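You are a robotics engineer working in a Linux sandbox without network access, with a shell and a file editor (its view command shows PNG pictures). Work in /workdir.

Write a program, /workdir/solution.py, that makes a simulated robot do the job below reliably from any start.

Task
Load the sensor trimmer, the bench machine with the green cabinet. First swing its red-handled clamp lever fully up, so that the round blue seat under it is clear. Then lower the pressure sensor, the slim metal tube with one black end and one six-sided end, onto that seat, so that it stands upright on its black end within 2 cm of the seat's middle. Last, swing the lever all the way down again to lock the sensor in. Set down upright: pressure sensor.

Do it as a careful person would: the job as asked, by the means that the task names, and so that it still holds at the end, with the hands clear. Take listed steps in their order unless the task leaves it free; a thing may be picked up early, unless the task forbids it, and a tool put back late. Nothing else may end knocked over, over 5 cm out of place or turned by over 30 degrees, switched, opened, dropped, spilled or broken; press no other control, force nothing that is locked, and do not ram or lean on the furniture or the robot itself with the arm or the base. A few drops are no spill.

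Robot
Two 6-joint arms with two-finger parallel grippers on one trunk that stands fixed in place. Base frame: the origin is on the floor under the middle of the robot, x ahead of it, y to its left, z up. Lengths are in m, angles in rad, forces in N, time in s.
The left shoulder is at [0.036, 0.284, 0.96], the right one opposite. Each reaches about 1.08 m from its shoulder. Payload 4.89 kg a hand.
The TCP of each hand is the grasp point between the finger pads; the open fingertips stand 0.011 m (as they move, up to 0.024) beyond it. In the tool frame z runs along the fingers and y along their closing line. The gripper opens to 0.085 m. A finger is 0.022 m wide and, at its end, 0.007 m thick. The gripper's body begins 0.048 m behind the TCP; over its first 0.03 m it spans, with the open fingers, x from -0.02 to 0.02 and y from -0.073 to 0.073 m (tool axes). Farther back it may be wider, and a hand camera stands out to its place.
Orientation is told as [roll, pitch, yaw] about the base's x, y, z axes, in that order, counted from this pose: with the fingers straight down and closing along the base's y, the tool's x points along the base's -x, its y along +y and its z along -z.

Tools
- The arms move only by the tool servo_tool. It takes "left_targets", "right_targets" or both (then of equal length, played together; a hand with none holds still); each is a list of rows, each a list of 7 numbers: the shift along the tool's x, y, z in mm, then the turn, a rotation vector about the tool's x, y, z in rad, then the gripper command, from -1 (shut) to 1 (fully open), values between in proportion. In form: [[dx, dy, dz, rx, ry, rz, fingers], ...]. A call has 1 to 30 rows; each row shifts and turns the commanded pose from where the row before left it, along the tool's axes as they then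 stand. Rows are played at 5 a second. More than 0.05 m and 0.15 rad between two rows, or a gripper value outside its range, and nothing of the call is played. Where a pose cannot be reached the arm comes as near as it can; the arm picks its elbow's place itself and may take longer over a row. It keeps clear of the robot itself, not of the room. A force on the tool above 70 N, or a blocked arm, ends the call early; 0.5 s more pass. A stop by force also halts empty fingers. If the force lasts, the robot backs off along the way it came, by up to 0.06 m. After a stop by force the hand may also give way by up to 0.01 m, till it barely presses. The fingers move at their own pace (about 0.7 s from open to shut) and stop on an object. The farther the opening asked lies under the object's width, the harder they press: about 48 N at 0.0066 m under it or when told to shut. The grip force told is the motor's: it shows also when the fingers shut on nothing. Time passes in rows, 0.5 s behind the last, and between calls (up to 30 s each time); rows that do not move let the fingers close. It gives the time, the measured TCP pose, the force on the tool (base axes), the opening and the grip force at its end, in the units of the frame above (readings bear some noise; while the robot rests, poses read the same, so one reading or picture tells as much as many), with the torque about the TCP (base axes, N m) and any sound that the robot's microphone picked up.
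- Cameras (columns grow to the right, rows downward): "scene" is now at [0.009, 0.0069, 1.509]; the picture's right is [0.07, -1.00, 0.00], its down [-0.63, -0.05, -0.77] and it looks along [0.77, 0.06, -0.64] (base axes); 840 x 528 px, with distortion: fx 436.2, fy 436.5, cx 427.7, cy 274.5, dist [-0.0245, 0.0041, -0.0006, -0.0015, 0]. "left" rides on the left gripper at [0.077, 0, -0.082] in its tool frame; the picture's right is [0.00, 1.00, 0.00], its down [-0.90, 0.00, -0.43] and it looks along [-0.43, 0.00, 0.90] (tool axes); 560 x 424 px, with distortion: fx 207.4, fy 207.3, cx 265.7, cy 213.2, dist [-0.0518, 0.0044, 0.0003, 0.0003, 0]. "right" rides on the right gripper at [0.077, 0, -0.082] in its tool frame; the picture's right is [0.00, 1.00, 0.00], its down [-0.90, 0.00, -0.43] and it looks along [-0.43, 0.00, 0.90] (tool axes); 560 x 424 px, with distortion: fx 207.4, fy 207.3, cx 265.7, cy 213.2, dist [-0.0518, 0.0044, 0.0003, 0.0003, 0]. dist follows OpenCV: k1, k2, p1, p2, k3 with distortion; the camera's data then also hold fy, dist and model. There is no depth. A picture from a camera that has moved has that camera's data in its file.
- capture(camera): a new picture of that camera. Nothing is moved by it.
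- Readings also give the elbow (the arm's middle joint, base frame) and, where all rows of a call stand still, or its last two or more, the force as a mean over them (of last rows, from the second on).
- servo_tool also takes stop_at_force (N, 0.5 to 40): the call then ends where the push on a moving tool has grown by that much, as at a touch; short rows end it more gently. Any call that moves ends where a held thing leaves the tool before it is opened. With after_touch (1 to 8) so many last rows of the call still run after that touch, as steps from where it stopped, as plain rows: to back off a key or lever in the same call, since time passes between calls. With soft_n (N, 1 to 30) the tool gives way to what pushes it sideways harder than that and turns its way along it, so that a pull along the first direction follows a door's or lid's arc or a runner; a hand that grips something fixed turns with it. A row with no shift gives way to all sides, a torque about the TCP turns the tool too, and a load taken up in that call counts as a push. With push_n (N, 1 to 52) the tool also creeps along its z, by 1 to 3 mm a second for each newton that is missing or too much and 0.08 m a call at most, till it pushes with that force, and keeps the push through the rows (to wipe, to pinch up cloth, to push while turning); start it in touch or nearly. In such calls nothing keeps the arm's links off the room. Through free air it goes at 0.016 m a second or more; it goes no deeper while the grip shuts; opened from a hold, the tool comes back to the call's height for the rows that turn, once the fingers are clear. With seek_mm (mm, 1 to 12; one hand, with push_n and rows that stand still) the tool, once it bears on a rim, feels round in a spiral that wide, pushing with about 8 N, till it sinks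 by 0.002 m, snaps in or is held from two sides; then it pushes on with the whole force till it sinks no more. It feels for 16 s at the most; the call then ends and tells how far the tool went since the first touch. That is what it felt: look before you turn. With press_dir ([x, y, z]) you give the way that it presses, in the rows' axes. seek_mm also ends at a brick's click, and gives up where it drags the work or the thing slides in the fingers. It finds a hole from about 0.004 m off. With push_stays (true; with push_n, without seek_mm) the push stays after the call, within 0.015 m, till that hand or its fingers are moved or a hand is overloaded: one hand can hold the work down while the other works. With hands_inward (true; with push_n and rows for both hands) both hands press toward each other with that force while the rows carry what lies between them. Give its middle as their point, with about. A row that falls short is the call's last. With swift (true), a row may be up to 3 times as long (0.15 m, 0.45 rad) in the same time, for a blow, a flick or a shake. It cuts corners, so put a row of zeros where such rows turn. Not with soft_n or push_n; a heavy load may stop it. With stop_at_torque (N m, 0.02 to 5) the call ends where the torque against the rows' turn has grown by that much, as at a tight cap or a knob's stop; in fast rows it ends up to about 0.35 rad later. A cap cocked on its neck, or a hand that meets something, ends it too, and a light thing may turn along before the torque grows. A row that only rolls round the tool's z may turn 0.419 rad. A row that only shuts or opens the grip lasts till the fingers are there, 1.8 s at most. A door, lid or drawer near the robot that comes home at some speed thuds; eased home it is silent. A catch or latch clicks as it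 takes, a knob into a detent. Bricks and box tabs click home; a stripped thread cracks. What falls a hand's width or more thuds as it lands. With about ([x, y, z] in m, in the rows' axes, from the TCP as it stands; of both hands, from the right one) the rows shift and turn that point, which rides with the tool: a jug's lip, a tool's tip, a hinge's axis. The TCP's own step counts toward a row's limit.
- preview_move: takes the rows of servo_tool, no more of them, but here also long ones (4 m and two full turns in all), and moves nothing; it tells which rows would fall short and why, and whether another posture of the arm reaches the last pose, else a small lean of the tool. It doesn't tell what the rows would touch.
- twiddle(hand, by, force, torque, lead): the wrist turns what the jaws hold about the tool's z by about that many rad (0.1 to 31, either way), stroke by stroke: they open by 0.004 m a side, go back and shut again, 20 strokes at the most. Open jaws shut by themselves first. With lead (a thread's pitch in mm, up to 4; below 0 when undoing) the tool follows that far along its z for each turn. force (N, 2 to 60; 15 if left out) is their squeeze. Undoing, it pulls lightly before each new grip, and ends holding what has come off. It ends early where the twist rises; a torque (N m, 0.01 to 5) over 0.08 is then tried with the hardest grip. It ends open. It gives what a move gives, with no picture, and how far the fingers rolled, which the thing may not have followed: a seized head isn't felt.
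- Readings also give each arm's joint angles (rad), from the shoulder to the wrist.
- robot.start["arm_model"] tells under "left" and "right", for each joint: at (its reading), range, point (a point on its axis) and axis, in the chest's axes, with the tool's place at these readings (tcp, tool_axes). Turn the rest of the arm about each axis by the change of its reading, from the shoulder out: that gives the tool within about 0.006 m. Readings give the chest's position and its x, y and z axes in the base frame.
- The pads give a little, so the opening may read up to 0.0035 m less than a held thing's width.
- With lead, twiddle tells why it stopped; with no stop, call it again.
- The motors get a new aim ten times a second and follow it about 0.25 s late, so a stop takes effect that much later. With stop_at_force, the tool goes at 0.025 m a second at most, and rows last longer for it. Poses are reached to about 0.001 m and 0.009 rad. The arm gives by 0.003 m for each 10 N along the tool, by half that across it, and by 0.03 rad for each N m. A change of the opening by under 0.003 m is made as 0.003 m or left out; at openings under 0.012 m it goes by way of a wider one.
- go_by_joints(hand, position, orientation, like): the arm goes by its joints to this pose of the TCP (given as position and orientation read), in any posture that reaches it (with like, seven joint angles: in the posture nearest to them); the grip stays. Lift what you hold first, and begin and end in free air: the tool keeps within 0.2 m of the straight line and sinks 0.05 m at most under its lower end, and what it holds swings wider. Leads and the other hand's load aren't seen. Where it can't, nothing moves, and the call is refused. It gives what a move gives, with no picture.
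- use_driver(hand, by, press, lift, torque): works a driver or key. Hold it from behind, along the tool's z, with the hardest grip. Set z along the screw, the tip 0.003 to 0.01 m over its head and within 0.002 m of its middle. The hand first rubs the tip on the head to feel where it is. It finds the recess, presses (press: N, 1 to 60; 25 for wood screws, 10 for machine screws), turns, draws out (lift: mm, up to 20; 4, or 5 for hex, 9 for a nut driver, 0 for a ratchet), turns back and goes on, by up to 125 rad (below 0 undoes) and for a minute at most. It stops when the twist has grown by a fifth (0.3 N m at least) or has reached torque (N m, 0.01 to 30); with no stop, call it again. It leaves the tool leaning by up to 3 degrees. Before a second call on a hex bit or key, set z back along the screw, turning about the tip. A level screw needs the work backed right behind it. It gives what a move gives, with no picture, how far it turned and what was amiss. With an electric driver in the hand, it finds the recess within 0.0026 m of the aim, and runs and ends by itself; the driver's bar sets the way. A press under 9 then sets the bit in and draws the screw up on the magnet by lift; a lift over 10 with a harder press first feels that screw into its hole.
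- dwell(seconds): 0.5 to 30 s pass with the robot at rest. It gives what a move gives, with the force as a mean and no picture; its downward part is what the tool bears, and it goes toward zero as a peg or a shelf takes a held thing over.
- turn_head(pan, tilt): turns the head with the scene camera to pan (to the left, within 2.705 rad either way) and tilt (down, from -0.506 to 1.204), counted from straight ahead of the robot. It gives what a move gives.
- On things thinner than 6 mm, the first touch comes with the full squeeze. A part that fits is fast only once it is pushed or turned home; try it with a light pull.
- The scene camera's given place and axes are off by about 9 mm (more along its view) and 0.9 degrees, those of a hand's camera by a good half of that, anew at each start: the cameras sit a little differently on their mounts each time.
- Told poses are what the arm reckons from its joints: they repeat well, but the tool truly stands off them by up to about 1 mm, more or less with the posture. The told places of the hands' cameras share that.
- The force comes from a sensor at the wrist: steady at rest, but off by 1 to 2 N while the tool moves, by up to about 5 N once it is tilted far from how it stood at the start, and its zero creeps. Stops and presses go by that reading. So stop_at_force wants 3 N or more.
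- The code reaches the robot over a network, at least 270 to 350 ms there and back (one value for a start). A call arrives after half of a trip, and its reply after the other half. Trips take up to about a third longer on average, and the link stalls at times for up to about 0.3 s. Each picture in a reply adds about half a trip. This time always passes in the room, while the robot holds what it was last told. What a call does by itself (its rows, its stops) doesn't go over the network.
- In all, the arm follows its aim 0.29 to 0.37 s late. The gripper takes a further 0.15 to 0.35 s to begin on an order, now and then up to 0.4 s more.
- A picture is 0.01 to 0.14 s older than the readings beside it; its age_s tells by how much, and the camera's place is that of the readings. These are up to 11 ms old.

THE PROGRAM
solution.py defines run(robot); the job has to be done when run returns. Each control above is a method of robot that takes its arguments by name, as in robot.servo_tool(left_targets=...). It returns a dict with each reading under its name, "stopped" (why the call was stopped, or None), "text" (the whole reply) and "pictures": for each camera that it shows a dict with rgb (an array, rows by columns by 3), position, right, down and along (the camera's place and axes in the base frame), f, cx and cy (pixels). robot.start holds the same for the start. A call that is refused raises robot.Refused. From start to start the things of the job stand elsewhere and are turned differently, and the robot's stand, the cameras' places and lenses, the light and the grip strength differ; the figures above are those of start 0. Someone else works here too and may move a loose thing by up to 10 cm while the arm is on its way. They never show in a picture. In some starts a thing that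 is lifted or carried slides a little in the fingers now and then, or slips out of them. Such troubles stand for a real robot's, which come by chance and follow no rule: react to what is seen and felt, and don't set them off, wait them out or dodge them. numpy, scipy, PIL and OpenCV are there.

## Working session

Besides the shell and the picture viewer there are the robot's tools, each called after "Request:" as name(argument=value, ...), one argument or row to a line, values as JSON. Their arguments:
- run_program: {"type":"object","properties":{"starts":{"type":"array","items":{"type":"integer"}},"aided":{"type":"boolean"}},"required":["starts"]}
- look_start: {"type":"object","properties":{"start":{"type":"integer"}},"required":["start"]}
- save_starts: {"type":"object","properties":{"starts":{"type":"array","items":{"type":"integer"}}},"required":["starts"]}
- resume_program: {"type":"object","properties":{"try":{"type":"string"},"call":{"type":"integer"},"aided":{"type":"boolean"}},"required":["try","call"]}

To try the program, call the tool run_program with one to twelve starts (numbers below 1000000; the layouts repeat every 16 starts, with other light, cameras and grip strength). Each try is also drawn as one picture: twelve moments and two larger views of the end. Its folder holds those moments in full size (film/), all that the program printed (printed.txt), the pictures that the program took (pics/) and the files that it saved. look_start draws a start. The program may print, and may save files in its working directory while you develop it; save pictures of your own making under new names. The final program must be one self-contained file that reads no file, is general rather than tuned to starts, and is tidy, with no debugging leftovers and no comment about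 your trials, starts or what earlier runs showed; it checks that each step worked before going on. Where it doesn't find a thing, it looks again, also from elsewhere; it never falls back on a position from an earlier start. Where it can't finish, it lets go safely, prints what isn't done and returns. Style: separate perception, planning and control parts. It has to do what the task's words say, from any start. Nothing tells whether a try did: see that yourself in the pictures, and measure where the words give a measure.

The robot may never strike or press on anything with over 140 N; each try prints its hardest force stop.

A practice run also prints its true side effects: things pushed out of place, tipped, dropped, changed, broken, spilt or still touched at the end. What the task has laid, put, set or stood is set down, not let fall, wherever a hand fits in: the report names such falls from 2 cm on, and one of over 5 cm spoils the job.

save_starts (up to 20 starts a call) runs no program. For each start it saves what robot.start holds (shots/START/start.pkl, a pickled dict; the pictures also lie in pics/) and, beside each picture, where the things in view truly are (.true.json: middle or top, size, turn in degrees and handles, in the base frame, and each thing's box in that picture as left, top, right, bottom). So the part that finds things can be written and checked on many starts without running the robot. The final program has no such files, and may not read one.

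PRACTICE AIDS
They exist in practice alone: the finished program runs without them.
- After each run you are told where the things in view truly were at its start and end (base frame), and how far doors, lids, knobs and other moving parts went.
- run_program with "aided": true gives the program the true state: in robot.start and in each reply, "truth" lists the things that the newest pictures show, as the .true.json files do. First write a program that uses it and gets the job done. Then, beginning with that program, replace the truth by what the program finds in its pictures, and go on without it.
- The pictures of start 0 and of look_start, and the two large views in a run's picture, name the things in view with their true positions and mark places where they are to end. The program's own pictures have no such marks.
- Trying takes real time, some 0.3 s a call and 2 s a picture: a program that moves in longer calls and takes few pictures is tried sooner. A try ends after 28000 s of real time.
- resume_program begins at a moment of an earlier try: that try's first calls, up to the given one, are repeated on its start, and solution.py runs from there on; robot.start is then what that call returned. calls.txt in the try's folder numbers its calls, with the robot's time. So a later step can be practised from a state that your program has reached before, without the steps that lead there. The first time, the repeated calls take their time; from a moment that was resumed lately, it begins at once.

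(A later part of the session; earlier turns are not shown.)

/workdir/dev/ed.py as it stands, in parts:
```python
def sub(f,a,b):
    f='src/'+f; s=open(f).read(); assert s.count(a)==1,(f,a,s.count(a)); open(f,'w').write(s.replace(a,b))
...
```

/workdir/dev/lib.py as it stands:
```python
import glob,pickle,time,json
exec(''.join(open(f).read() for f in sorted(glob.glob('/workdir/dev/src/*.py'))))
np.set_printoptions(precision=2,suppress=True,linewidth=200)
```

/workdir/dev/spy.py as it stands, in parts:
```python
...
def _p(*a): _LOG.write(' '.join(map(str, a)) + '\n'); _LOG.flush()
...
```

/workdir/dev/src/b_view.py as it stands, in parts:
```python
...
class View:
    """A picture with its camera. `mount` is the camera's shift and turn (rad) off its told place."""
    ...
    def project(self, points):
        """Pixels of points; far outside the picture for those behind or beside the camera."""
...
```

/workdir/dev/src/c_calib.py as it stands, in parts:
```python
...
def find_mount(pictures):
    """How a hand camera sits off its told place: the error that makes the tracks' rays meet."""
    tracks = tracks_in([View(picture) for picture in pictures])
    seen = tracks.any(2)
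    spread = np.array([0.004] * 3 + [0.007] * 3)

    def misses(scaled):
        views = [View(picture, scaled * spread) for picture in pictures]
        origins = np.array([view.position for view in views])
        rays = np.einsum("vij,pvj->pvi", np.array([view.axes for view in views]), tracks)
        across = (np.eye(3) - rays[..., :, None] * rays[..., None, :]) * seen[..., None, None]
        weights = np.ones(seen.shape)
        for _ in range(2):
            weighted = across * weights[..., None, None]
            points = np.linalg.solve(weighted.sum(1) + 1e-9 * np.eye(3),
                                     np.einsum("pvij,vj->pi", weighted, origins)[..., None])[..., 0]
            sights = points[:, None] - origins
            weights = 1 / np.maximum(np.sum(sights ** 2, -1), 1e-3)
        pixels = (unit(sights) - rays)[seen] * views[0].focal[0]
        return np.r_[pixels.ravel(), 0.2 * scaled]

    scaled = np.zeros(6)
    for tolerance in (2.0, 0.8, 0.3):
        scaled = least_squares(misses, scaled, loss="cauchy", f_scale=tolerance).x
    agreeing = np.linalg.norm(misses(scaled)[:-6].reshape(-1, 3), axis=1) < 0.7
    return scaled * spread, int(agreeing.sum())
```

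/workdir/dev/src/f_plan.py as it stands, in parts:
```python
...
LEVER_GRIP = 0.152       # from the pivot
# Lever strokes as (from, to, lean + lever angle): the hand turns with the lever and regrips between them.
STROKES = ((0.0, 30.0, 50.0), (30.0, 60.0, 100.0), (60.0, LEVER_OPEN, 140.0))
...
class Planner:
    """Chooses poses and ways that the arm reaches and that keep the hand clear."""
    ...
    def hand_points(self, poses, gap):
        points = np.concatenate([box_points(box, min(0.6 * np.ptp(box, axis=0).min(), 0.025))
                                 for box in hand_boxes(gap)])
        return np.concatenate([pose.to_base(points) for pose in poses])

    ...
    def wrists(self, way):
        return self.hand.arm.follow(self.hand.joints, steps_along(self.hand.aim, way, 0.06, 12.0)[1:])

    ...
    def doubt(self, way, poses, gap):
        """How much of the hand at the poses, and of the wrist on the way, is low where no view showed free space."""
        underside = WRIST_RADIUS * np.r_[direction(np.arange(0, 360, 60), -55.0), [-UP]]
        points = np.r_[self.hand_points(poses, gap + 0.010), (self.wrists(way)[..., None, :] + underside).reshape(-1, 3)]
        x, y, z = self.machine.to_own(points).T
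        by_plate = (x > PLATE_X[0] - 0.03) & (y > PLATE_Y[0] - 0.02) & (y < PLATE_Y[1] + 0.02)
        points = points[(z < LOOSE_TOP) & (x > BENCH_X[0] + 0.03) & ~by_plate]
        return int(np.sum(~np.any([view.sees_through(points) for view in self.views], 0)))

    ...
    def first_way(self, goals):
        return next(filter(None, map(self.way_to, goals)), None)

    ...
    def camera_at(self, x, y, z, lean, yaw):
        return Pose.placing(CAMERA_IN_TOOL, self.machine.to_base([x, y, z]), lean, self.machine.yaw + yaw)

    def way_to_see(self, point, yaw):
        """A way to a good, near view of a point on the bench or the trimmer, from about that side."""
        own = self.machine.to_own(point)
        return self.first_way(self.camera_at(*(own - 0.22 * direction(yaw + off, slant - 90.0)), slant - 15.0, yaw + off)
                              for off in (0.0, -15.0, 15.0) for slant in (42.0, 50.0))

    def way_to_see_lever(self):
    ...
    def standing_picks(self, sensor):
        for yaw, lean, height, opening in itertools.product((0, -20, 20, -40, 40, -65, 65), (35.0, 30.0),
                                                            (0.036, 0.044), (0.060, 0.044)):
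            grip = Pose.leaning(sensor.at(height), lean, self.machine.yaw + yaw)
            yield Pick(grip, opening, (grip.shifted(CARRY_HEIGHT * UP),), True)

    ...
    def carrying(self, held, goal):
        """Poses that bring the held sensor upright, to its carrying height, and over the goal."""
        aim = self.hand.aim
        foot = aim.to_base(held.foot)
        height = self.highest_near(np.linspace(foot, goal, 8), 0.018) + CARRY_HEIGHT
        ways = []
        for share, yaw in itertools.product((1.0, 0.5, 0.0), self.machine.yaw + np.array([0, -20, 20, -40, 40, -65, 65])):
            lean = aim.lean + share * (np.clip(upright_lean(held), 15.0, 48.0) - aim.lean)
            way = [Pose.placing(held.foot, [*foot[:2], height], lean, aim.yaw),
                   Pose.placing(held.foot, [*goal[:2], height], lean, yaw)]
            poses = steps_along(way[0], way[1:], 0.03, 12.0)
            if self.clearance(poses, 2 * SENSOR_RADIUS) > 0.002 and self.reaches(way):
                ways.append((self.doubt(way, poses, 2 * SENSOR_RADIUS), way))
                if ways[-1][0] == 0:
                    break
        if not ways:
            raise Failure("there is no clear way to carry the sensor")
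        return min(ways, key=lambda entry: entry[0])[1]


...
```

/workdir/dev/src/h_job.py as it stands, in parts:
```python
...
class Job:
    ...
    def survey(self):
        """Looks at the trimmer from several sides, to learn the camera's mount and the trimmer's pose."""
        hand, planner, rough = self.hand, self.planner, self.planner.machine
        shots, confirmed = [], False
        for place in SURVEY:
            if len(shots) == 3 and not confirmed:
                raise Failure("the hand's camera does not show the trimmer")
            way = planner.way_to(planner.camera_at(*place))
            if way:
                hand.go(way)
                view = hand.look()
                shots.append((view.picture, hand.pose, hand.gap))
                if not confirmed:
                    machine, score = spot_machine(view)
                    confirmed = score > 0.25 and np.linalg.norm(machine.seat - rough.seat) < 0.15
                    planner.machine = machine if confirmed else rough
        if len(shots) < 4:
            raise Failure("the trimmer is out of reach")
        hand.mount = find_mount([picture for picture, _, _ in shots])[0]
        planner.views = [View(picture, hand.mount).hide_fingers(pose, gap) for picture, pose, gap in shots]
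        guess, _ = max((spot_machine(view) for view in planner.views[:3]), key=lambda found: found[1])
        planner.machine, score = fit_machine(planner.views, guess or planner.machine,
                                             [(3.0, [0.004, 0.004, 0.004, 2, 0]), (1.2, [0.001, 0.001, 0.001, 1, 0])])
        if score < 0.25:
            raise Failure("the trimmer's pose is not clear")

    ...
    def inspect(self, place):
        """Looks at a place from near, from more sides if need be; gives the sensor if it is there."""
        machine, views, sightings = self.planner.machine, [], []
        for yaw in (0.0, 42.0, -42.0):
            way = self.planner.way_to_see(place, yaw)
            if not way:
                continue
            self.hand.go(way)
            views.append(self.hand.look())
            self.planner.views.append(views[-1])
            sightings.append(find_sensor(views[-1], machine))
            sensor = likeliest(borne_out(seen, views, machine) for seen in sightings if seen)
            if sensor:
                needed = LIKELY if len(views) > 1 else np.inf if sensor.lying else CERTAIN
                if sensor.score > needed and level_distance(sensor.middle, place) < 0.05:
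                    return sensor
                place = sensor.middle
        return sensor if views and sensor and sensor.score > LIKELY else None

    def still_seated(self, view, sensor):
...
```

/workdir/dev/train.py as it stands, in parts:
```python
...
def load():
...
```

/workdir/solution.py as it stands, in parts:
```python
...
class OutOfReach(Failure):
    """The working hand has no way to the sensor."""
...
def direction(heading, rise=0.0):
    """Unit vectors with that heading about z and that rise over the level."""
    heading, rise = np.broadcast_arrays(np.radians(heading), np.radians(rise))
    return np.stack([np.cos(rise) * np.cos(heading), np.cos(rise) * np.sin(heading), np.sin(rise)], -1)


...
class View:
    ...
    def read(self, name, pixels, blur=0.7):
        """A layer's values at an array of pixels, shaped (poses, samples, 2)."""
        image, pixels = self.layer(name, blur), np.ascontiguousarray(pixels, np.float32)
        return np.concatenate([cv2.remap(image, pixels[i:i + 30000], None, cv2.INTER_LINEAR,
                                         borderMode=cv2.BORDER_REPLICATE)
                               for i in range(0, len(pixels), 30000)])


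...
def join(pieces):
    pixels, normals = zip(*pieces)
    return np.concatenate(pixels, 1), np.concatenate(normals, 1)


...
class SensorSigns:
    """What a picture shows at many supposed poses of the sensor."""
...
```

```bash
cd /workdir; ls runs | tail -12; cat dev/topple.py; cat dev/spy.py; cat dev/sm.sh dev/lg.sh; grep -n -B8 -A10 WRONG runs/014_start28/log.txt | cut -c1-200 | head -80
```

```text
011_start110
012_start19
012_start22
012_start23
012_start24
012_start25
012_start26
013_start23
014_start27
014_start28
014_start29
014_start30
CYCLES = 4
def meddle(spy):
    G = globals(); rng = np.random.default_rng(int(spy.start['pictures']['scene']['rgb'].sum()) % 100003); st = dict(left=CYCLES, views=[], fool=1)
    def true_sensor(views):
        S = spy.S; c = np.array(S['centre'])
        if S['tilt'] < 45: return Sensor(c - 0.033 * UP, UP, 9.)
        ax = direction(np.array([S['yaw'] + 90., S['yaw'] - 90.]))
        sc = sum(SensorSigns(v, c - 0.033 * ax, ax, 1.6).cues()[:, :10].sum(1) for v in views)
        k = int(np.argmax(sc)); return Sensor(c - 0.033 * ax[k], ax[k], 9.)
    real_carry = SensorControl.carry
    def carry(self):
        if st['left'] <= 0: return real_carry(self)
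        st['left'] -= 1; H, P = self.hand, self.planner
        self.look_at_hold()
        want = rng.choice([-30., 23., 23.]); u0 = rng.random()
        for i in range(200):
            u = u0 * 0.9 if i < 60 else rng.random()
            if i == 60 and want < 0: want = 23.; u = 0.1
            own = ([*rng.uniform(-0.015, 0.012, 2)] if u < 0.35 else [rng.uniform(-0.15, -0.04), rng.uniform(-0.13, 0.03)] if u < 0.7 else [rng.uniform(-0.23, -0.19), rng.uniform(-0.16, 0.03)])
            tip = want; yaw = rng.uniform(-70, 70) * (0.6 if tip > 0 else 1)
            if u >= 0.7 and tip > 0 and own[0] < -0.21 and abs(yaw) < 50: continue
            g = P.machine.to_base([*own, 0.]); g[2] = P.highest_near(g[None], 0.015) + 0.009
            lean = upright_lean(self.held); foot = H.aim.to_base(self.held.foot); top = P.machine.seat[2] + 0.025
            way = [Pose.placing(self.held.foot, [*foot[:2], top], lean, H.aim.yaw), Pose.placing(self.held.foot, [*g[:2], top], lean, yaw), Pose.placing(self.held.foot, [*g[:2], top], min(lean + tip, 62.), yaw), Pose.placing(self.held.foot, g, min(lean + tip, 62.), yaw)]
            if P.clearance(steps_along(way[0], way[1:], 0.03, 12.), 0.03) > 0.003 and P.clearance([way[-1], way[-1].backed(0.08)], 0.052) > 0.003 and P.reaches(way + [way[-1].backed(0.08)]) and P.doubt(way, way, 0.03) == 0: break
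        else: return real_carry(self)
        _p('TOPPLE', np.array(own) * 1000, tip, yaw)
        H.move(way[:3], 0.03); self.check_hold(); H.move(way[3:], 0.01); self.check_hold(); self.held = None
        H.set_gap(0.052); H.go([H.aim.backed(0.08)]); H.opening = FULL_GAP
        n = 0; st['views'] = []
        for _ in range(30):
            own = P.machine.to_own(spy.S['centre']) + rng.normal(size=3) * [0.02, 0.02, 0]; yaw = rng.uniform(-50, 50); slant = rng.uniform(12, 52)
            w = P.way_to(P.camera_at(*(own - rng.uniform(0.2, 0.33) * direction(yaw, slant - 90.)), slant - 15 + rng.uniform(-8, 8), yaw))
            if w:
                H.go(w); st['views'].append(H.look()); n += 1
                if n == 1: break
        raise Failure('toppled on purpose')
    SensorControl.carry = carry
    real_find = Job.find_sensor
    def find(self, hint):
        try: s = real_find(self, hint)
        except Failure: s = None
        v = self.hand.look() if s is None else self.planner.views[-1]
        t = true_sensor([v] + st['views']); st['views'] = []
        if s is None or np.linalg.norm(s.middle - t.middle) > 0.008 or s.axis @ t.axis < 0.9:
            _p('WRONG', s and (s.middle - t.middle) * 1000, s and s.axis @ t.axis)
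        if s is None: raise Failure('not found')
        if st.pop('fool', 0):
            sh = rng.uniform(0.04, 0.09) * direction(rng.choice([90., -90.]) + rng.uniform(-15, 15)); _p('FOOL', sh * 1000); return replace(s, foot=s.foot + sh)
        return s
    Job.find_sensor = find


# ---- dev only: records calls, pictures and truth ----
import pickle as _pk, sys as _sys, time as _time, traceback as _tb
_real_run = run
_LOG = open('log.txt', 'w')
def _p(*a): _LOG.write(' '.join(map(str, a)) + '\n'); _LOG.flush()
np.set_printoptions(precision=1, suppress=True, linewidth=200)
def _truth(rep, name):
    T = rep.get('truth') or []
    if isinstance(T, dict): T = T.get('things', [])
    return next((t for t in T if t['name'] == name), None)
class _Spy:
    def __init__(s, r):
        s.r = r; s.start = r.start; s.Refused = r.Refused; s.D = []; s.n = 0; s.S = _truth(r.start, 'pressure sensor'); s.L = _truth(r.start, 'sensor trimmer clamp lever'); s.last = r.start; s.job = None
        s.N = np.array(s.L['pivot']) - [0.064, 0, 0.101] if s.L else None
    def where(s):
        return '/'.join(f.name for f in _tb.extract_stack()[:-2] if f.name not in ('run', 'do', '<module>', 'move', 'look', '_real_run', '_run_code', '_run_module_as_main', 'load_sensor', 'swing_lever', 'bring_on'))[-36:]
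    def note(s, r):
        s.n += 1; s.S = _truth(r, 'pressure sensor') or s.S; s.L = _truth(r, 'sensor trimmer clamp lever') or s.L
        return ('| L %.1f S %s %d' % (s.L['now'], (np.array(s.S['centre']) - s.N) * 1000, s.S['tilt'])) if s.N is not None and s.S else ''
    def servo_tool(s, **k):
        r = s.last = s.r.servo_tool(**k); h = 'left' if 'left_targets' in k else 'right'; t = s.note(r)
        _p(s.n, '%.0fs' % r['clock'], s.where(), len(k[h + '_targets']), np.array(r[h + '_position']) * 1000, 'F', np.array(r[h + '_wrist_force']), 'gap %.1f' % (r[h + '_finger_gap'] * 1000), (r['stopped'] or '')[28:75], r.get('heard', ''), t)
        return r
    def preview_move(s, **k):
        r = s.r.preview_move(**k); s.n += 1
        if 'short' in r['text']: _p(s.n, 'preview', r['text'][:130])
        return r
    def turn_head(s, **k): r = s.r.turn_head(**k); s.note(r); return r
    def capture(s, camera):
        r = s.r.capture(camera=camera); t = s.note(r); _p(s.n, 'capture', s.where(), t)
        if camera != 'scene':
            H = s.job.hands[camera]
            s.D.append(dict(n=s.n, tag=s.where(), pic=r['pictures'][camera], sensor=s.S, seen=_truth(r, 'pressure sensor') is not None, lever=s.L and s.L['now'], tool=(H.pose.position, H.pose.axes), gap=H.gap, N=s.N, hand=camera))
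        return r
def run(robot):
    spy = _Spy(robot); G = globals()
    def wrap(name, show):
        f = G[name]
        def g(*a, **k):
            t = _time.time(); r = f(*a, **k)
            if _sys._getframe(1).f_code.co_name not in ('resting_candidates', '<listcomp>'): _p('   ', name, show(r, *a), '%.1fs' % (_time.time() - t))
            return r
        G[name] = g
    def err(p, ref): return (p - np.array(ref)) * 1000 if ref is not None else p * 1000
    def sens(r, *a): return r and ('lying %.0f' % heading_of(r.axis) if r.lying else 'up', 'score %.1f' % r.score, 'err', err(r.middle, spy.S and spy.S['centre']))
    wrap('borne_out', sens); wrap('find_sensor', sens); wrap('fit_resting', sens); wrap('lever_angle', lambda r, *a: r)
    wrap('find_mount', lambda r, *a: (r[0][:3] * 1000, np.degrees(r[0][3:]), r[1]))
    for n in ('spot_machine', 'fit_machine'): wrap(n, lambda r, *a: r[0] and (err(r[0].seat, spy.N), 'yaw %.1f' % r[0].yaw, '%.2f' % r[1]))
    wrap('fit_held', lambda r, v, pose, h: ('score %.2f' % r.score, 'grip at %.1f' % (-r.foot @ r.axis * 1000), 'lean %.1f' % upright_lean(r), 'tilt %.1f' % r.in_base(pose).tilt, 'err', err(r.in_base(pose).middle, spy.S and spy.S['centre'])))
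    init = Job.__init__
    def ji(self, r): init(self, r); spy.job = self
    Job.__init__ = ji
    G['print'] = lambda *a, **k: _p(*a) if k or 'Trying' in str(a[0]) else __import__('builtins').print(*a)
    if 'meddle' in G: meddle(spy)
    try: _real_run(spy)
    except Exception: _p(_tb.format_exc()); raise
    finally:
        J = spy.job
        if J.planner: _pk.dump(dict(D=spy.D, mount=J.hand.mount, seat=J.planner.machine.seat, yaw=J.planner.machine.yaw), open('rec.pkl', 'wb'))
#!/bin/sh
# short summary of logs
for r in "$@"; do echo "== $r"; grep -E "TOPPLE|WRONG|FOOL|Trying|Traceback|Error|preview|passed its|blocked" /workdir/runs/$r/log.txt | sed "s/array//g; s/'//g; s/  */ /g; s/Trying again: //; s/hand would fall short: //" | cut -c1-110 | uniq -c | sed 's/^ *1 //' | head -${N:-24}; done
#!/bin/sh
# the sensor part of a log
awk '/lever_angle/{n++; if(n==1){next}} n==1' /workdir/runs/$1/log.txt | grep -v ' capture \| swing' | sed "s/array//g; s/'//g; s/| L [0-9.]* /|/; s/carry\/carry_to/c/; s/  */ /g" | cut -c1-170
105-    fit_resting ('lying 170', 'score 6.5', 'err', array([ 2.7, -1.5, -2.1])) 0.0s
106-    fit_resting ('lying 164', 'score -1.4', 'err', array([ 1. , -4.6, -2.1])) 0.0s
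107-    fit_resting ('lying 172', 'score 5.9', 'err', array([ 2.8, -2.1, -2.1])) 0.0s
108-    borne_out ('lying 170', 'score 3.6', 'err', array([ 2.7, -1.5, -2.1])) 0.1s
109-    fit_resting ('lying 171', 'score 6.2', 'err', array([ 2.5, -1.5, -2.1])) 0.0s
110-    fit_resting ('lying 173', 'score 3.6', 'err', array([ 1.9, -1. , -2.1])) 0.0s
111-    fit_resting ('lying 172', 'score 5.9', 'err', array([ 2.7, -2.1, -2.1])) 0.0s
112-    borne_out ('lying 171', 'score 5.2', 'err', array([ 2.5, -1.5, -2.1])) 0.1s
113:WRONG [ 2.5 -1.5 -2.1] -0.9999619230641713
114-93 167s take/go 10 [629.3  67.7 944.1] F [0.1 0.  1.1] gap 42.0   | L 88.0 S [-213.    4.  -18.] 90
115-94 capture take | L 88.0 S [-213.    4.  -18.] 90
116-    fit_resting ('lying 172', 'score 8.1', 'err', array([ 2.2, -1.6, -2.1])) 0.0s
117-95 171s take/feel 11 [629.2  68.  894.2] F [ 0.1 -0.1  0.7] gap 42.0   | L 88.0 S [-213.    4.  -18.] 90
118-96 capture take | L 88.0 S [-213.    4.  -18.] 90
119-    fit_resting ('lying 172', 'score 8.3', 'err', array([ 1.9, -1.6, -2.1])) 0.0s
120-97 174s take/feel 11 [628.7  68.8 844.8] F [0.4 0.2 0.8] gap 42.0   | L 88.0 S [-213.    4.  -18.] 90
121-98 capture take | L 88.0 S [-213.    4.  -18.] 90
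122-    fit_resting ('lying 172', 'score 7.5', 'err', array([ 0.9, -1.1, -2.1])) 0.0s
123-99 177s take/set_gap 1 [628.6  68.8 845. ] F [0.4 0.1 0.7] gap 24.0   | L 88.0 S [-214.    3.  -18.] 90
--
150-    fit_resting ('lying -160', 'score -4.8', 'err', array([11.3,  0.4, -2.1])) 0.0s
151-    fit_resting ('lying -177', 'score -1.4', 'err', array([10.1, -0.3, -2.1])) 0.0s
152-    fit_resting ('lying -163', 'score -4.5', 'err', array([ 9.2,  2.6, -2.1])) 0.0s
153-    borne_out ('lying -177', 'score -3.6', 'err', array([10.1, -0.3, -2.1])) 0.1s
154-    fit_resting ('lying 164', 'score 4.3', 'err', array([ 3.4, -2.4, -2.1])) 0.0s
155-    fit_resting ('lying 156', 'score -5.8', 'err', array([ 1.7, -5. , -2.1])) 0.0s
156-    fit_resting ('lying 164', 'score 6.4', 'err', array([ 2.2, -4.1, -2.1])) 0.0s
157-    borne_out ('lying 164', 'score 1.6', 'err', array([ 2.2, -4.1, -2.1])) 0.1s
158:WRONG [ 2.6 -3.6 -2.1] -0.9996573249755573
159-118 215s take/go 9 [633.3  61.8 943.4] F [0.2 0.6 0.9] gap 41.5   | L 88.0 S [-209.   -1.  -18.] 90
160-119 capture take | L 88.0 S [-209.   -1.  -18.] 90
161-    fit_resting ('lying 166', 'score 7.2', 'err', array([ 1.6, -1.6, -2.1])) 0.0s
162-120 219s take/feel 11 [632.7  63.8 894.4] F [0.2 0.1 1.1] gap 41.5   | L 88.0 S [-209.   -1.  -18.] 90
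163-121 capture take | L 88.0 S [-209.   -1.  -18.] 90
164-    fit_resting ('lying 166', 'score 8.2', 'err', array([ 2.1, -2.1, -2.1])) 0.0s
165-122 223s take/feel 11 [634.1  64.  844.7] F [0.4 0.  1.1] gap 41.5   | L 88.0 S [-209.   -1.  -18.] 90
166-123 capture take | L 88.0 S [-209.   -1.  -18.] 90
167-    fit_resting ('lying 167', 'score 6.2', 'err', array([ 1. , -1.8, -2.1])) 0.0s
168-124 226s take/set_gap 1 [634.1  64.  845. ] F [0.  0.1 1.3] gap 24.0   | L 88.0 S [-210.   -2.  -18.] 90
```

```bash
cd /workdir/dev; sed -n '113,215p' ../runs/014_start28/log.txt | grep -v 'fit_resting\|capture' | sed "s/array//g; s/'//g; s/| L [0-9.]* /|/; s/  */ /g" | cut -c1-150 | head -70
cat > /tmp/v.py <<'E'
import pickle,numpy as np,cv2,sys
sys.path.insert(0,'/workdir/dev')
from lib import *
R=pickle.load(open('/workdir/runs/014_start28/rec.pkl','rb'))
ims=[]
for d in R['D']:
    if d['n'] in (92,94,96,117,119,121):
        v=View(d['pic'],R['mount']); p=v.project(np.array(d['sensor']['centre'])).astype(int)
        im=np.pad(v.rgb,((80,80),(80,80),(0,0)))[p[1]+20:p[1]+140,p[0]+20:p[0]+140]
        ims.append(cv2.resize(im,None,fx=2.5,fy=2.5,interpolation=cv2.INTER_CUBIC))
cv2.imwrite('/tmp/o.png',np.hstack(ims)[...,::-1])
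E
python3 /tmp/v.py
```

```text
WRONG [ 2.5 -1.5 -2.1] -0.9999619230641713
93 167s take/go 10 [629.3 67.7 944.1] F [0.1 0. 1.1] gap 42.0 |S [-213. 4. -18.] 90
95 171s take/feel 11 [629.2 68. 894.2] F [ 0.1 -0.1 0.7] gap 42.0 |S [-213. 4. -18.] 90
97 174s take/feel 11 [628.7 68.8 844.8] F [0.4 0.2 0.8] gap 42.0 |S [-213. 4. -18.] 90
99 177s take/set_gap 1 [628.6 68.8 845. ] F [0.4 0.1 0.7] gap 24.0 |S [-214. 3. -18.] 90
100 180s feel 30 [629.6 68.4 879.3] F [-0.2 -0.1 0.3] gap 0.0 : the held thing left the tool; the commanded p |S [-209. -1. -18.] 90
Trying again: the sensor is not in the fingers.
101 182s let_go/feel 9 [629.5 68.3 919.5] F [ 0.4 0.4 -0.2] gap 0.0 |S [-209. -1. -18.] 90
102 184s let_go/set_gap 1 [629.5 68.3 919.3] F [0.4 0.3 0. ] gap 44.7 |S [-209. -1. -18.] 90
103 189s let_go/feel 17 [629.6 68.5 998.8] F [ 0.3 0.2 -0.2] gap 44.7 |S [-209. -1. -18.] 90
105 192s find/find_sensor/inspect/go 7 [587.7 68.5 989.2] F [-2.1 0.4 -0.2] gap 84.8 |S [-209. -1. -18.] 90
 find_sensor (lying 161, score 3.6, err, ([ 3.2, -1.9, -2.1])) 1.1s
 borne_out (lying 164, score 4.4, err, ([ 3.3, -2.4, -2.1])) 0.0s
108 197s find/find_sensor/inspect/go 9 [603.4 35.2 955.4] F [-0.9 -0.2 0.2] gap 84.8 |S [-209. -1. -18.] 90
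 find_sensor (lying -177, score -1.4, err, ([10.1, -0.3, -2.1])) 1.3s
 borne_out (lying 164, score -0.5, err, ([ 3.3, -2.4, -2.1])) 0.1s
 borne_out (lying -177, score -3.1, err, ([10.1, -0.3, -2.1])) 0.1s
111 204s find/find_sensor/inspect/go 16 [603.8 90.8 954.8] F [-2.4 1.1 0.2] gap 84.8 |S [-209. -1. -18.] 90
 find_sensor (lying 164, score 6.4, err, ([ 2.2, -4.1, -2.1])) 1.0s
 borne_out (lying 166, score 1.9, err, ([ 2.6, -3.6, -2.1])) 0.1s
 borne_out (lying -177, score -3.6, err, ([10.1, -0.3, -2.1])) 0.1s
 borne_out (lying 164, score 1.6, err, ([ 2.2, -4.1, -2.1])) 0.1s
WRONG [ 2.6 -3.6 -2.1] -0.9996573249755573
118 215s take/go 9 [633.3 61.8 943.4] F [0.2 0.6 0.9] gap 41.5 |S [-209. -1. -18.] 90
120 219s take/feel 11 [632.7 63.8 894.4] F [0.2 0.1 1.1] gap 41.5 |S [-209. -1. -18.] 90
122 223s take/feel 11 [634.1 64. 844.7] F [0.4 0. 1.1] gap 41.5 |S [-209. -1. -18.] 90
124 226s take/set_gap 1 [634.1 64. 845. ] F [0. 0.1 1.3] gap 24.0 |S [-210. -2. -18.] 90
125 233s feel 30 [708.1 3.2 895.6] F [-0.1 0.4 0.2] gap 24.0 |S [-135. -61. 33.] 90
126 236s feel 9 [742.6 -25.1 896. ] F [-0.1 0.4 0. ] gap 24.0 |S [-100. -89. 33.] 90
127 239s set_down/feel 13 [743.4 -24.8 866.8] F [0.3 0.5 1.5] gap 24.0 ): the force on the tool changed by as much as |S [-99. -89. 4.] 90
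128 241s set_down/set_gap 1 [743.4 -24.9 866.8] F [0.1 0.1 1.3] gap 52.7 |S [-99. -89. 4.] 90
129 243s set_down/go 6 [743.4 -24.7 946.2] F [0.6 0.2 0.3] gap 52.7 |S [-99. -89. 4.] 90
131 247s find/find_sensor/inspect/go 13 [700. -22.9 976.7] F [-2.2 0.8 -0.3] gap 85.3 |S [-99. -89. 4.] 90
 find_sensor (lying 120, score 5.4, err, ([ 2. , -1.7, -2.1])) 1.5s
 borne_out (lying 120, score 5.4, err, ([ 2. , -1.7, -2.1])) 0.0s
134 252s find/find_sensor/inspect/go 9 [710.9 -51.7 976.5] F [-1.1 0.7 0.3] gap 85.3 |S [-99. -89. 4.] 90
 find_sensor (lying 120, score 5.6, err, ([ 2.6, -0.8, -2.1])) 1.4s
 borne_out (lying 120, score 5.5, err, ([ 2.6, -0.8, -2.1])) 0.0s
 borne_out (lying 120, score 5.5, err, ([ 2.6, -0.8, -2.1])) 0.1s
138 260s take/go 20 [703.6 44. 937.4] F [-3.2 1.1 0.1] gap 50.5 |S [-99. -89. 4.] 90
140 264s take/feel 10 [722. 13.9 902.1] F [-3.5 1.5 0.1] gap 50.5 |S [-99. -89. 4.] 90
142 267s take/feel 10 [735.8 -16.9 866.8] F [-3.3 1.5 0.2] gap 50.5 |S [-99. -89. 4.] 90
144 270s take/set_gap 1 [736.1 -16.6 867. ] F [-2.5 0.9 0.5] gap 24.0 |S [-101. -90. 4.] 90
145 275s feel 30 [738.6 -16.3 911.4] F [0.1 0.7 0.9] gap 0.0 ): the held thing left the tool; the commanded |S [-68. -75. 4.] 90
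Trying again: the sensor is not in the fingers.
146 278s let_go/feel 9 [738.4 -16.2 951.1] F [0.2 0.8 0. ] gap 0.0 |S [-68. -75. 4.] 90
147 279s let_go/set_gap 1 [738.4 -16.3 951.2] F [0.1 0.8 0.2] gap 45.2 |S [-68. -75. 4.] 90
148 284s let_go/feel 17 [ 741. -10.7 1030.8] F [0.1 0.5 0.3] gap 45.2 |S [-68. -75. 4.] 90
150 289s find/find_sensor/inspect/go 15 [ 698.8 -12.7 1019.4] F [-2.3 1.1 -0.3] gap 85.3 |S [-68. -75. 4.] 90
 find_sensor (lying 46, score 7.7, err, ([ 2. , -2.6, -2.1])) 1.8s
 borne_out (lying 46, score 7.7, err, ([ 2. , -2.6, -2.1])) 0.0s
153 294s find/find_sensor/inspect/go 9 [743.1 -38.8 976.5] F [-1.2 0.5 0. ] gap 85.3 |S [-68. -75. 4.] 90
 find_sensor (lying 52, score 4.5, err, ([ 1.2, 0.5, -2.1])) 1.2s
 borne_out (lying 46, score 6.1, err, ([ 2. , -2.6, -2.1])) 0.1s
```

View /tmp/o.png

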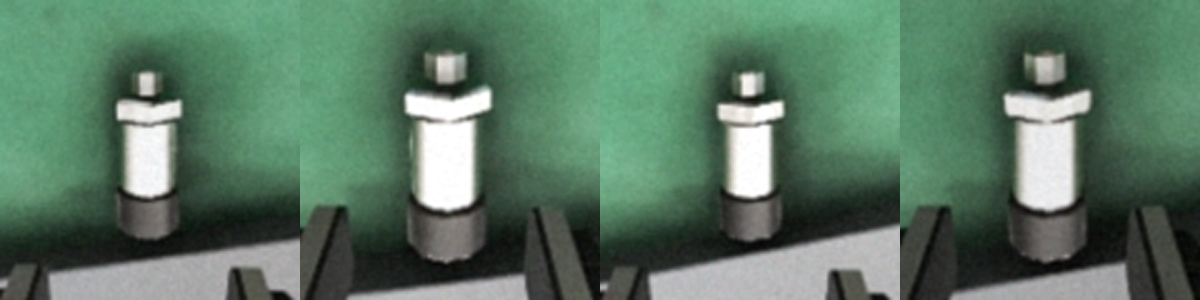

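```bash
cd /workdir/dev; cat ed.py; cat src/e_a.py src/e_b_weights.py; head -5 src/e_sensor.py; for f in src/*.py; do echo "$f: $(head -c 60 $f | tr '\n' '|')  ...  $(tail -c 30 $f | tr '\n' '|')"; done; awk 'length>120{print FILENAME": "FNR": "length}' src/*.py; python3 -m pyflakes ../solution.py 2>&1 | head; python3 -m pycodestyle --max-line-length=120 ../solution.py 2>&1 | head
```

```text
def sub(f,a,b):
    f='src/'+f; s=open(f).read(); assert s.count(a)==1,(f,a,s.count(a)); open(f,'w').write(s.replace(a,b))
def between(f,a,b,new):
    f='src/'+f; s=open(f).read(); i=s.index(a); j=s.index(b,i) if b else len(s); open(f,'w').write(s[:i]+new+s[j:])
SIGHT_RANGE = 0.50
ABSENT, POSSIBLE, LIKELY, CERTAIN = -5.0, -2.0, 1.0, 5.0   # log odds
HELD_WEIGHTS = np.array([0.7, 0.7, 0.0, 0.0, 1.0, 1.0, 0.0, 1.0, 0.0, 0.0, 1.0, 1.0, 1.0, 1.0])
HELD_CLEARLY = 3.5
STANDING_WEIGHTS = np.array([0.0, 1.0, 3.2, 0.6, 2.3, 3.1, 2.9, 2.0, 1.7, 2.2, 1.6,
                             0.9, 1.6, 2.9, 2.4, -2.3, -4.7, 5.0, -1.4, -1.1, -0.0, -16.3])
LYING_WEIGHTS = np.array([0.0, 1.2, 1.0, 3.5, 0.4, 2.3, 0.0, 2.7, 5.6, 6.8, 0.0,
                          3.9, 4.4, -3.2, -4.8, 1.3, -5.5, 4.0, 0.8, -0.7, -2.7, -17.3])
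class SensorSigns:
    """What a picture shows at many supposed poses of the sensor."""

    def __init__(self, view, feet, axes, slack=1.0):
        self.view, self.feet, self.axes = view, feet, axes
src/a_model.py: """Load the sensor trimmer: lever up, pressure sensor uprigh  ...      return self.tilt > 45.0|||
src/b_view.py: # ----------------------------------------------------------  ...  best, float(values[winner])|||
src/c_calib.py: def spots_in(view):|    """Rays (camera axes) to a picture's  ...  spread, int(agreeing.sum())|||
src/d_machine.py: def colour_edge(view, colour, edge, reach):|    """How clear  ...  ry[1], default=(None, 0.0))|||
src/e_a.py: SIGHT_RANGE = 0.50|ABSENT, POSSIBLE, LIKELY, CERTAIN = -5.0,  ...  1.0, 1.0])|HELD_CLEARLY = 3.5|
src/e_b_weights.py: STANDING_WEIGHTS = np.array([0.0, 1.0, 3.2, 0.6, 2.3, 3.1, 2  ...  4.0, 0.8, -0.7, -2.7, -17.3])|
src/e_sensor.py: class SensorSigns:|    """What a picture shows at many suppo  ...  or(feet[0], axes[0], value)|||
src/f_plan.py: # ----------------------------------------------------------  ...  < upright_lean(held) < 49.0|||
src/g_control.py: # ----------------------------------------------------------  ...  d.aim.backed(0.08)], 0.015)|||
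src/h_job.py: # ----------------------------------------------------------  ...                 job.let_go()|||
src/f_plan.py: 122: 121
src/f_plan.py: 157: 121
src/f_plan.py: 269: 122
python3.13: No module named pyflakes
python3.13: No module named pycodestyle
```

```bash
cd /workdir/dev; mkdir -p old; cp -r src old/src_0150; cat > /tmp/e.py <<'E'
import sys; sys.path.insert(0,'/workdir/dev')
import numpy as np, os
from ed import *
g={'np':np}; exec(open('src/e_b_weights.py').read(),g)
S,L=g['STANDING_WEIGHTS']+0.0,g['LYING_WEIGHTS']+0.0
names=["the black end is darker than the ground: on its fainter side","... and on its clearer side","the tube's outline shows: on its fainter side","... and on its clearer side",
"the black end's rim is darker than the ground","the black end is darker than the tube where they meet","the hexagon's outline shows","the spigot's outline shows",
"the black end's sides show","the black end's rim shows","the ground is brighter than the black end","the tube is brighter than the black end","the head is brighter than the ground",
"the head is brighter than the tube","the black end is tinted","the head is tinted","the tube's brightness changes along it","the spigot glints","the ground differs from one side to the other",
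"something adjoins the black end","something adjoins the head","(the log odds with no cue at all)"]
assert len(names)==len(S)
rows=[f"    ({s:5.1f}, {l:5.1f}),".ljust(22)+f"# {n}" for s,l,n in zip(S,L,names)]
open('src/e_a.py','w').write('''SIGHT_RANGE = 0.50                                        # beyond it the sensor is too small in a hand's picture
ABSENT, POSSIBLE, LIKELY, CERTAIN = -5.0, -2.0, 1.0, 5.0  # log odds that a picture shows the sensor
# What each of SensorSigns.cues adds to those odds, for a standing and for a lying sensor.
STANDING_WEIGHTS, LYING_WEIGHTS = np.transpose([
'''+'\n'.join(rows)+'''
])
# What SensorSigns.edges and SensorSigns.bands count for between the fingers, and the sum that is to be trusted.
HELD_WEIGHTS = np.array([0.7, 0.7, 0.0, 0.0, 1.0, 1.0, 0.0, 1.0, 0.0, 0.0, 1.0, 1.0, 1.0, 1.0])
HELD_CLEARLY = 3.5


''')
os.remove('src/e_b_weights.py')
sub('f_plan.py','''        points = np.r_[self.hand_points(poses, gap + 0.010), (self.wrists(way)[..., None, :] + underside).reshape(-1, 3)]
''','''        wrists = (self.wrists(way)[..., None, :] + underside).reshape(-1, 3)
        points = np.r_[self.hand_points(poses, gap + 0.010), wrists]
''')
sub('f_plan.py','''        return self.first_way(self.camera_at(*(own - 0.22 * direction(yaw + off, slant - 90.0)), slant - 15.0, yaw + off)
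                              for off in (0.0, -15.0, 15.0) for slant in (42.0, 50.0))
''','''        return self.first_way(self.camera_at(*(own - 0.22 * direction(side, slant - 90.0)), slant - 15.0, side)
                              for side in (yaw, yaw - 15.0, yaw + 15.0) for slant in (42.0, 50.0))
''')
sub('f_plan.py','''        ways = []
        for share, yaw in itertools.product((1.0, 0.5, 0.0), self.machine.yaw + np.array([0, -20, 20, -40, 40, -65, 65])):
''','''        ways = []
        for share, yaw in itertools.product((1.0, 0.5, 0.0), self.machine.yaw + GRIP_YAWS):
''')
sub('f_plan.py','''itertools.product((0, -20, 20, -40, 40, -65, 65), (35.0, 30.0),
                                                            (0.036, 0.044), (0.060, 0.044)):''','''itertools.product(GRIP_YAWS, (35.0, 30.0), (0.036, 0.044), (0.060, 0.044)):''')
sub('f_plan.py','''# Lever strokes as''','''GRIP_YAWS = np.array([0.0, -20.0, 20.0, -40.0, 40.0, -65.0, 65.0])  # from the trimmer's, the most wanted first
# Lever strokes as''')
sub('h_job.py','''        machine, views, sightings = self.planner.machine, [], []
''','''        machine, views, sightings, sensor = self.planner.machine, [], [], None
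''')
sub('h_job.py','''        return sensor if views and sensor and sensor.score > LIKELY else None
''','''        return sensor if sensor and sensor.score > LIKELY else None
''')
sub('c_calib.py','''    agreeing = np.linalg.norm(misses(scaled)[:-6].reshape(-1, 3), axis=1) < 0.7
    return scaled * spread, int(agreeing.sum())
''','''    return scaled * spread
''')
sub('h_job.py','''find_mount([picture for picture, _, _ in shots])[0]''','''find_mount([picture for picture, _, _ in shots])''')
s=open('src/h_job.py').read().rstrip('\n')+'\n'; open('src/h_job.py','w').write(s)
s=open('spy.py').read().replace("(r[0][:3] * 1000, np.degrees(r[0][3:]), r[1])","(r[:3] * 1000, np.degrees(r[3:]))"); open('spy.py','w').write('\n\n'+s.lstrip('\n'))
E
python3 /tmp/e.py; cat src/e_a.py | head -12; awk 'length>120{print FILENAME": "FNR": "length}' src/*.py
cat > swap.py <<'E'
def meddle(spy):
    real = Planner.pick; st = dict(n=0)
    def pick(self, sensor, skip=0):
        st['n'] += 1
        if st['n'] == 1: _p('SWAP'); raise OutOfReach('forced')
        return real(self, sensor, skip)
    Planner.pick = pick
E
./build.sh spy.py swap.py
python3 - <<'E'
import re,ast
s=open('/workdir/solution.py').read().split('# ---- dev only')[0]
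t=ast.parse(s); names=set()
for n in ast.walk(t):
    if isinstance(n,(ast.FunctionDef,ast.ClassDef)): names.add(n.name)
for n in t.body:
    if isinstance(n,ast.Assign):
        for x in ast.walk(n.targets[0]):
            if isinstance(x,ast.Name): names.add(x.id)
    if isinstance(n,(ast.Import,ast.ImportFrom)): names|={a.asname or a.name for a in n.names}
print([n for n in names if len(re.findall(r'\b'+n+r'\b',s))<2])
E
```

```text
SIGHT_RANGE = 0.50                                        # beyond it the sensor is too small in a hand's picture
ABSENT, POSSIBLE, LIKELY, CERTAIN = -5.0, -2.0, 1.0, 5.0  # log odds that a picture shows the sensor
# What each of SensorSigns.cues adds to those odds, for a standing and for a lying sensor.
STANDING_WEIGHTS, LYING_WEIGHTS = np.transpose([
    (  0.0,   0.0),   # the black end is darker than the ground: on its fainter side
    (  1.0,   1.2),   # ... and on its clearer side
    (  3.2,   1.0),   # the tube's outline shows: on its fainter side
    (  0.6,   3.5),   # ... and on its clearer side
    (  2.3,   0.4),   # the black end's rim is darker than the ground
    (  3.1,   2.3),   # the black end is darker than the tube where they meet
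    (  2.9,   0.0),   # the hexagon's outline shows
    (  2.0,   2.7),   # the spigot's outline shows
1640 /workdir/solution.py
['run']
```

Request:
run_program(
  starts=[31,34],
  aided=true,
)

```text
start 31: the program ran to its end; ended at 114 s after 61 calls; force stops 0; side effects: none; picture: runs/015_start31/film.png
truly, at the start (base frame, m): sensor trimmer clamp lever middle [0.866, 0.066, 0.947], turned to -0.0 degrees (shut 0.0, open 88.0); pressure sensor middle [0.704, 0.067, 0.853], turned 109.0 degrees; sensor trimmer nest top [0.89, 0.066, 0.85], turned 0.0 degrees
truly, at the end (base frame, m): sensor trimmer clamp lever middle [0.947, 0.066, 1.039], turned to 88.0 degrees (shut 0.0, open 88.0); pressure sensor middle [0.704, 0.067, 0.853], turned 109.0 degrees; sensor trimmer nest top [0.89, 0.066, 0.85], turned 0.0 degrees; motor capacitor middle [0.64, 0.335, 0.86], turned -90.0 degrees; capacitor meter start button middle [0.78, 0.345, 0.849], slid to -0.0 (shut 0.0, open 0.005); motor capacitor middle [0.64, 0.405, 0.86], turned -90.0 degrees; capacitor meter discharge button middle [0.78, 0.41, 0.849], slid to -0.0 (shut 0.0, open 0.005); capacitor meter power switch middle [1.066, 0.355, 0.955], turned to -0.0 degrees (shut 0.0, open 90.0); sensor trimmer start button middle [0.78, -0.175, 0.849], slid to -0.0 (shut 0.0, open 0.005)
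truly, parts that move: sensor trimmer clamp lever turns from 0 (shut) to 88 (open) degrees: -0 at the start, -0 to 88 on the way, 88 at the end; capacitor meter start button slides from 0 (shut) to 5 (open) mm: -0 at the start, -0 to -0 on the way, -0 at the end; capacitor meter discharge button slides from 0 (shut) to 5 (open) mm: -0 at the start, -0 to -0 on the way, -0 at the end; sensor trimmer start button slides from 0 (shut) to 5 (open) mm: -0 at the start, -0 to -0 on the way, -0 at the end; sensor trimmer trim switch turns from 0 (shut) to 90 (open) degrees: 0 at the start, 0 to 0 on the way, 0 at the end; sensor trimmer power switch turns from 0 (shut) to 90 (open) degrees: -0 at the start, -0 to -0 on the way, -0 at the end; capacitor meter power switch turns from 0 (shut) to 90 (open) degrees: -0 at the start, -0 to -0 on the way, -0 at the end
Stopped: the hand's camera does not show the trimmer. Not done: stand the sensor on the seat; swing the lever down.

start 34: the program ran to its end; ended at 235 s after 136 calls; force stops 0; side effects: none; picture: runs/015_start34/film.png
truly, at the start (base frame, m): sensor trimmer clamp lever middle [0.816, 0.016, 0.947], turned to -0.0 degrees (shut 0.0, open 88.0); pressure sensor middle [0.593, 0.049, 0.853], turned -20.0 degrees; sensor trimmer nest top [0.84, 0.016, 0.85], turned 0.0 degrees
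truly, at the end (base frame, m): sensor trimmer clamp lever middle [0.816, 0.016, 0.947], turned to 0.0 degrees (shut 0.0, open 88.0); pressure sensor middle [0.841, 0.016, 0.883], turned -22.0 degrees; sensor trimmer nest top [0.84, 0.016, 0.85], turned 0.0 degrees; motor capacitor middle [0.549, 0.43, 0.86], turned -90.0 degrees; motor capacitor middle [0.549, 0.5, 0.86], turned -90.0 degrees; tray for passed parts middle [0.69, -0.52, 0.845], turned -90.0 degrees; capacitor meter discharge button middle [0.73, 0.36, 0.849], slid to -0.0 (shut 0.0, open 0.005)
truly, parts that move: sensor trimmer clamp lever turns from 0 (shut) to 88 (open) degrees: -0 at the start, -0 to 88 on the way, 0 at the end; capacitor meter start button slides from 0 (shut) to 5 (open) mm: -0 at the start, -0 to -0 on the way, -0 at the end; capacitor meter discharge button slides from 0 (shut) to 5 (open) mm: -0 at the start, -0 to -0 on the way, -0 at the end; sensor trimmer start button slides from 0 (shut) to 5 (open) mm: -0 at the start, -0 to -0 on the way, -0 at the end; sensor trimmer trim switch turns from 0 (shut) to 90 (open) degrees: 0 at the start, 0 to 0 on the way, 0 at the end; sensor trimmer power switch turns from 0 (shut) to 90 (open) degrees: -0 at the start, -0 to -0 on the way, -0 at the end; capacitor meter power switch turns from 0 (shut) to 90 (open) degrees: -0 at the start, -0 to -0 on the way, -0 at the end
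Done: the sensor stands on the seat and the lever is down.
```

```bash
cd /workdir; sed -n '/SWAP/,$p' runs/015_start31/log.txt | sed "s/array//g; s/'//g; s/  */ /g" | cut -c1-170 | head -30; echo; sed -n '/SWAP/,$p' runs/015_start34/log.txt | grep "spot_m\|fit_mach\|mount\|Trying" | cut -c1-150
cat > /tmp/v.py <<'E'
import pickle,numpy as np,cv2,sys
R=pickle.load(open('/workdir/runs/015_start31/rec.pkl','rb'))
cv2.imwrite('/tmp/o.png',np.hstack([np.asarray(d['pic']['rgb']) for d in R['D'][-3:]])[...,::-1])
E
python3 /tmp/v.py
```

```text
SWAP
50 95s work_with/withdraw/go 10 [ 630.5 66.2 1087.2] F [ 0.6 -0.5 -1.1] gap 85.2 | L 88.0 S [-186. 1. 3.] 0
51 98s work_with/withdraw/park/go 12 [ 380.1 459.7 1086.4] F [ 0.6 -0.7 -0.9] gap 85.2 | L 88.0 S [-186. 1. 3.] 0
53 104s work_with/survey/go 19 [ 634.1 147.3 1091.5] F [-0.5 -0.7 -0.5] gap 85.2 | L 88.0 S [-186. 1. 3.] 0
54 capture work_with/survey | L 88.0 S [-186. 1. 3.] 0
 spot_machine (([ 2.6, 3.1, -1.9]), yaw -0.2, 0.00) 0.4s
56 108s work_with/survey/go 8 [ 696.8 -73.7 1090.8] F [ 0.4 0.2 -0.3] gap 85.2 | L 88.0 S [-186. 1. 3.] 0
57 capture work_with/survey | L 88.0 S [-186. 1. 3.] 0
 spot_machine (([ 1.6, 1.9, -0.8]), yaw 0.0, 0.23) 0.8s
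59 112s work_with/survey/go 10 [ 679.8 207. 1059.2] F [ 0. -1.1 0. ] gap 85.2 | L 88.0 S [-186. 1. 3.] 0
60 capture work_with/survey | L 88.0 S [-186. 1. 3.] 0
 spot_machine (([ 5.8, 0.1, -5.9]), yaw -0.2, 0.00) 0.3s
61 114s let_go/set_gap 1 [ 680.1 206.8 1059.5] F [ 0.1 -1. -0.2] gap 85.2 | L 88.0 S [-186. 1. 3.] 0

    spot_machine (array([-1.2, -0.6, -4.2]), 'yaw 0.5', '0.00') 0.4s
    spot_machine (array([-1.5, -2.1, -5.3]), 'yaw 0.0', '0.27') 0.9s
    find_mount (array([ 0.4,  3.1, -1.1]), array([-0.4,  0.1,  0.3])) 1.1s
    spot_machine (array([ 4.5, -0.8, -1.5]), 'yaw 0.0', '0.00') 0.4s
    spot_machine (array([ 2.1, -1.4,  0.8]), 'yaw 0.0', '0.26') 0.8s
    spot_machine (array([ 4.2, -1.9, -1.7]), 'yaw 0.0', '0.00') 0.3s
    fit_machine (array([ 0.7, -0.5,  1.2]), 'yaw -1.2', '0.33') 0.4s
```

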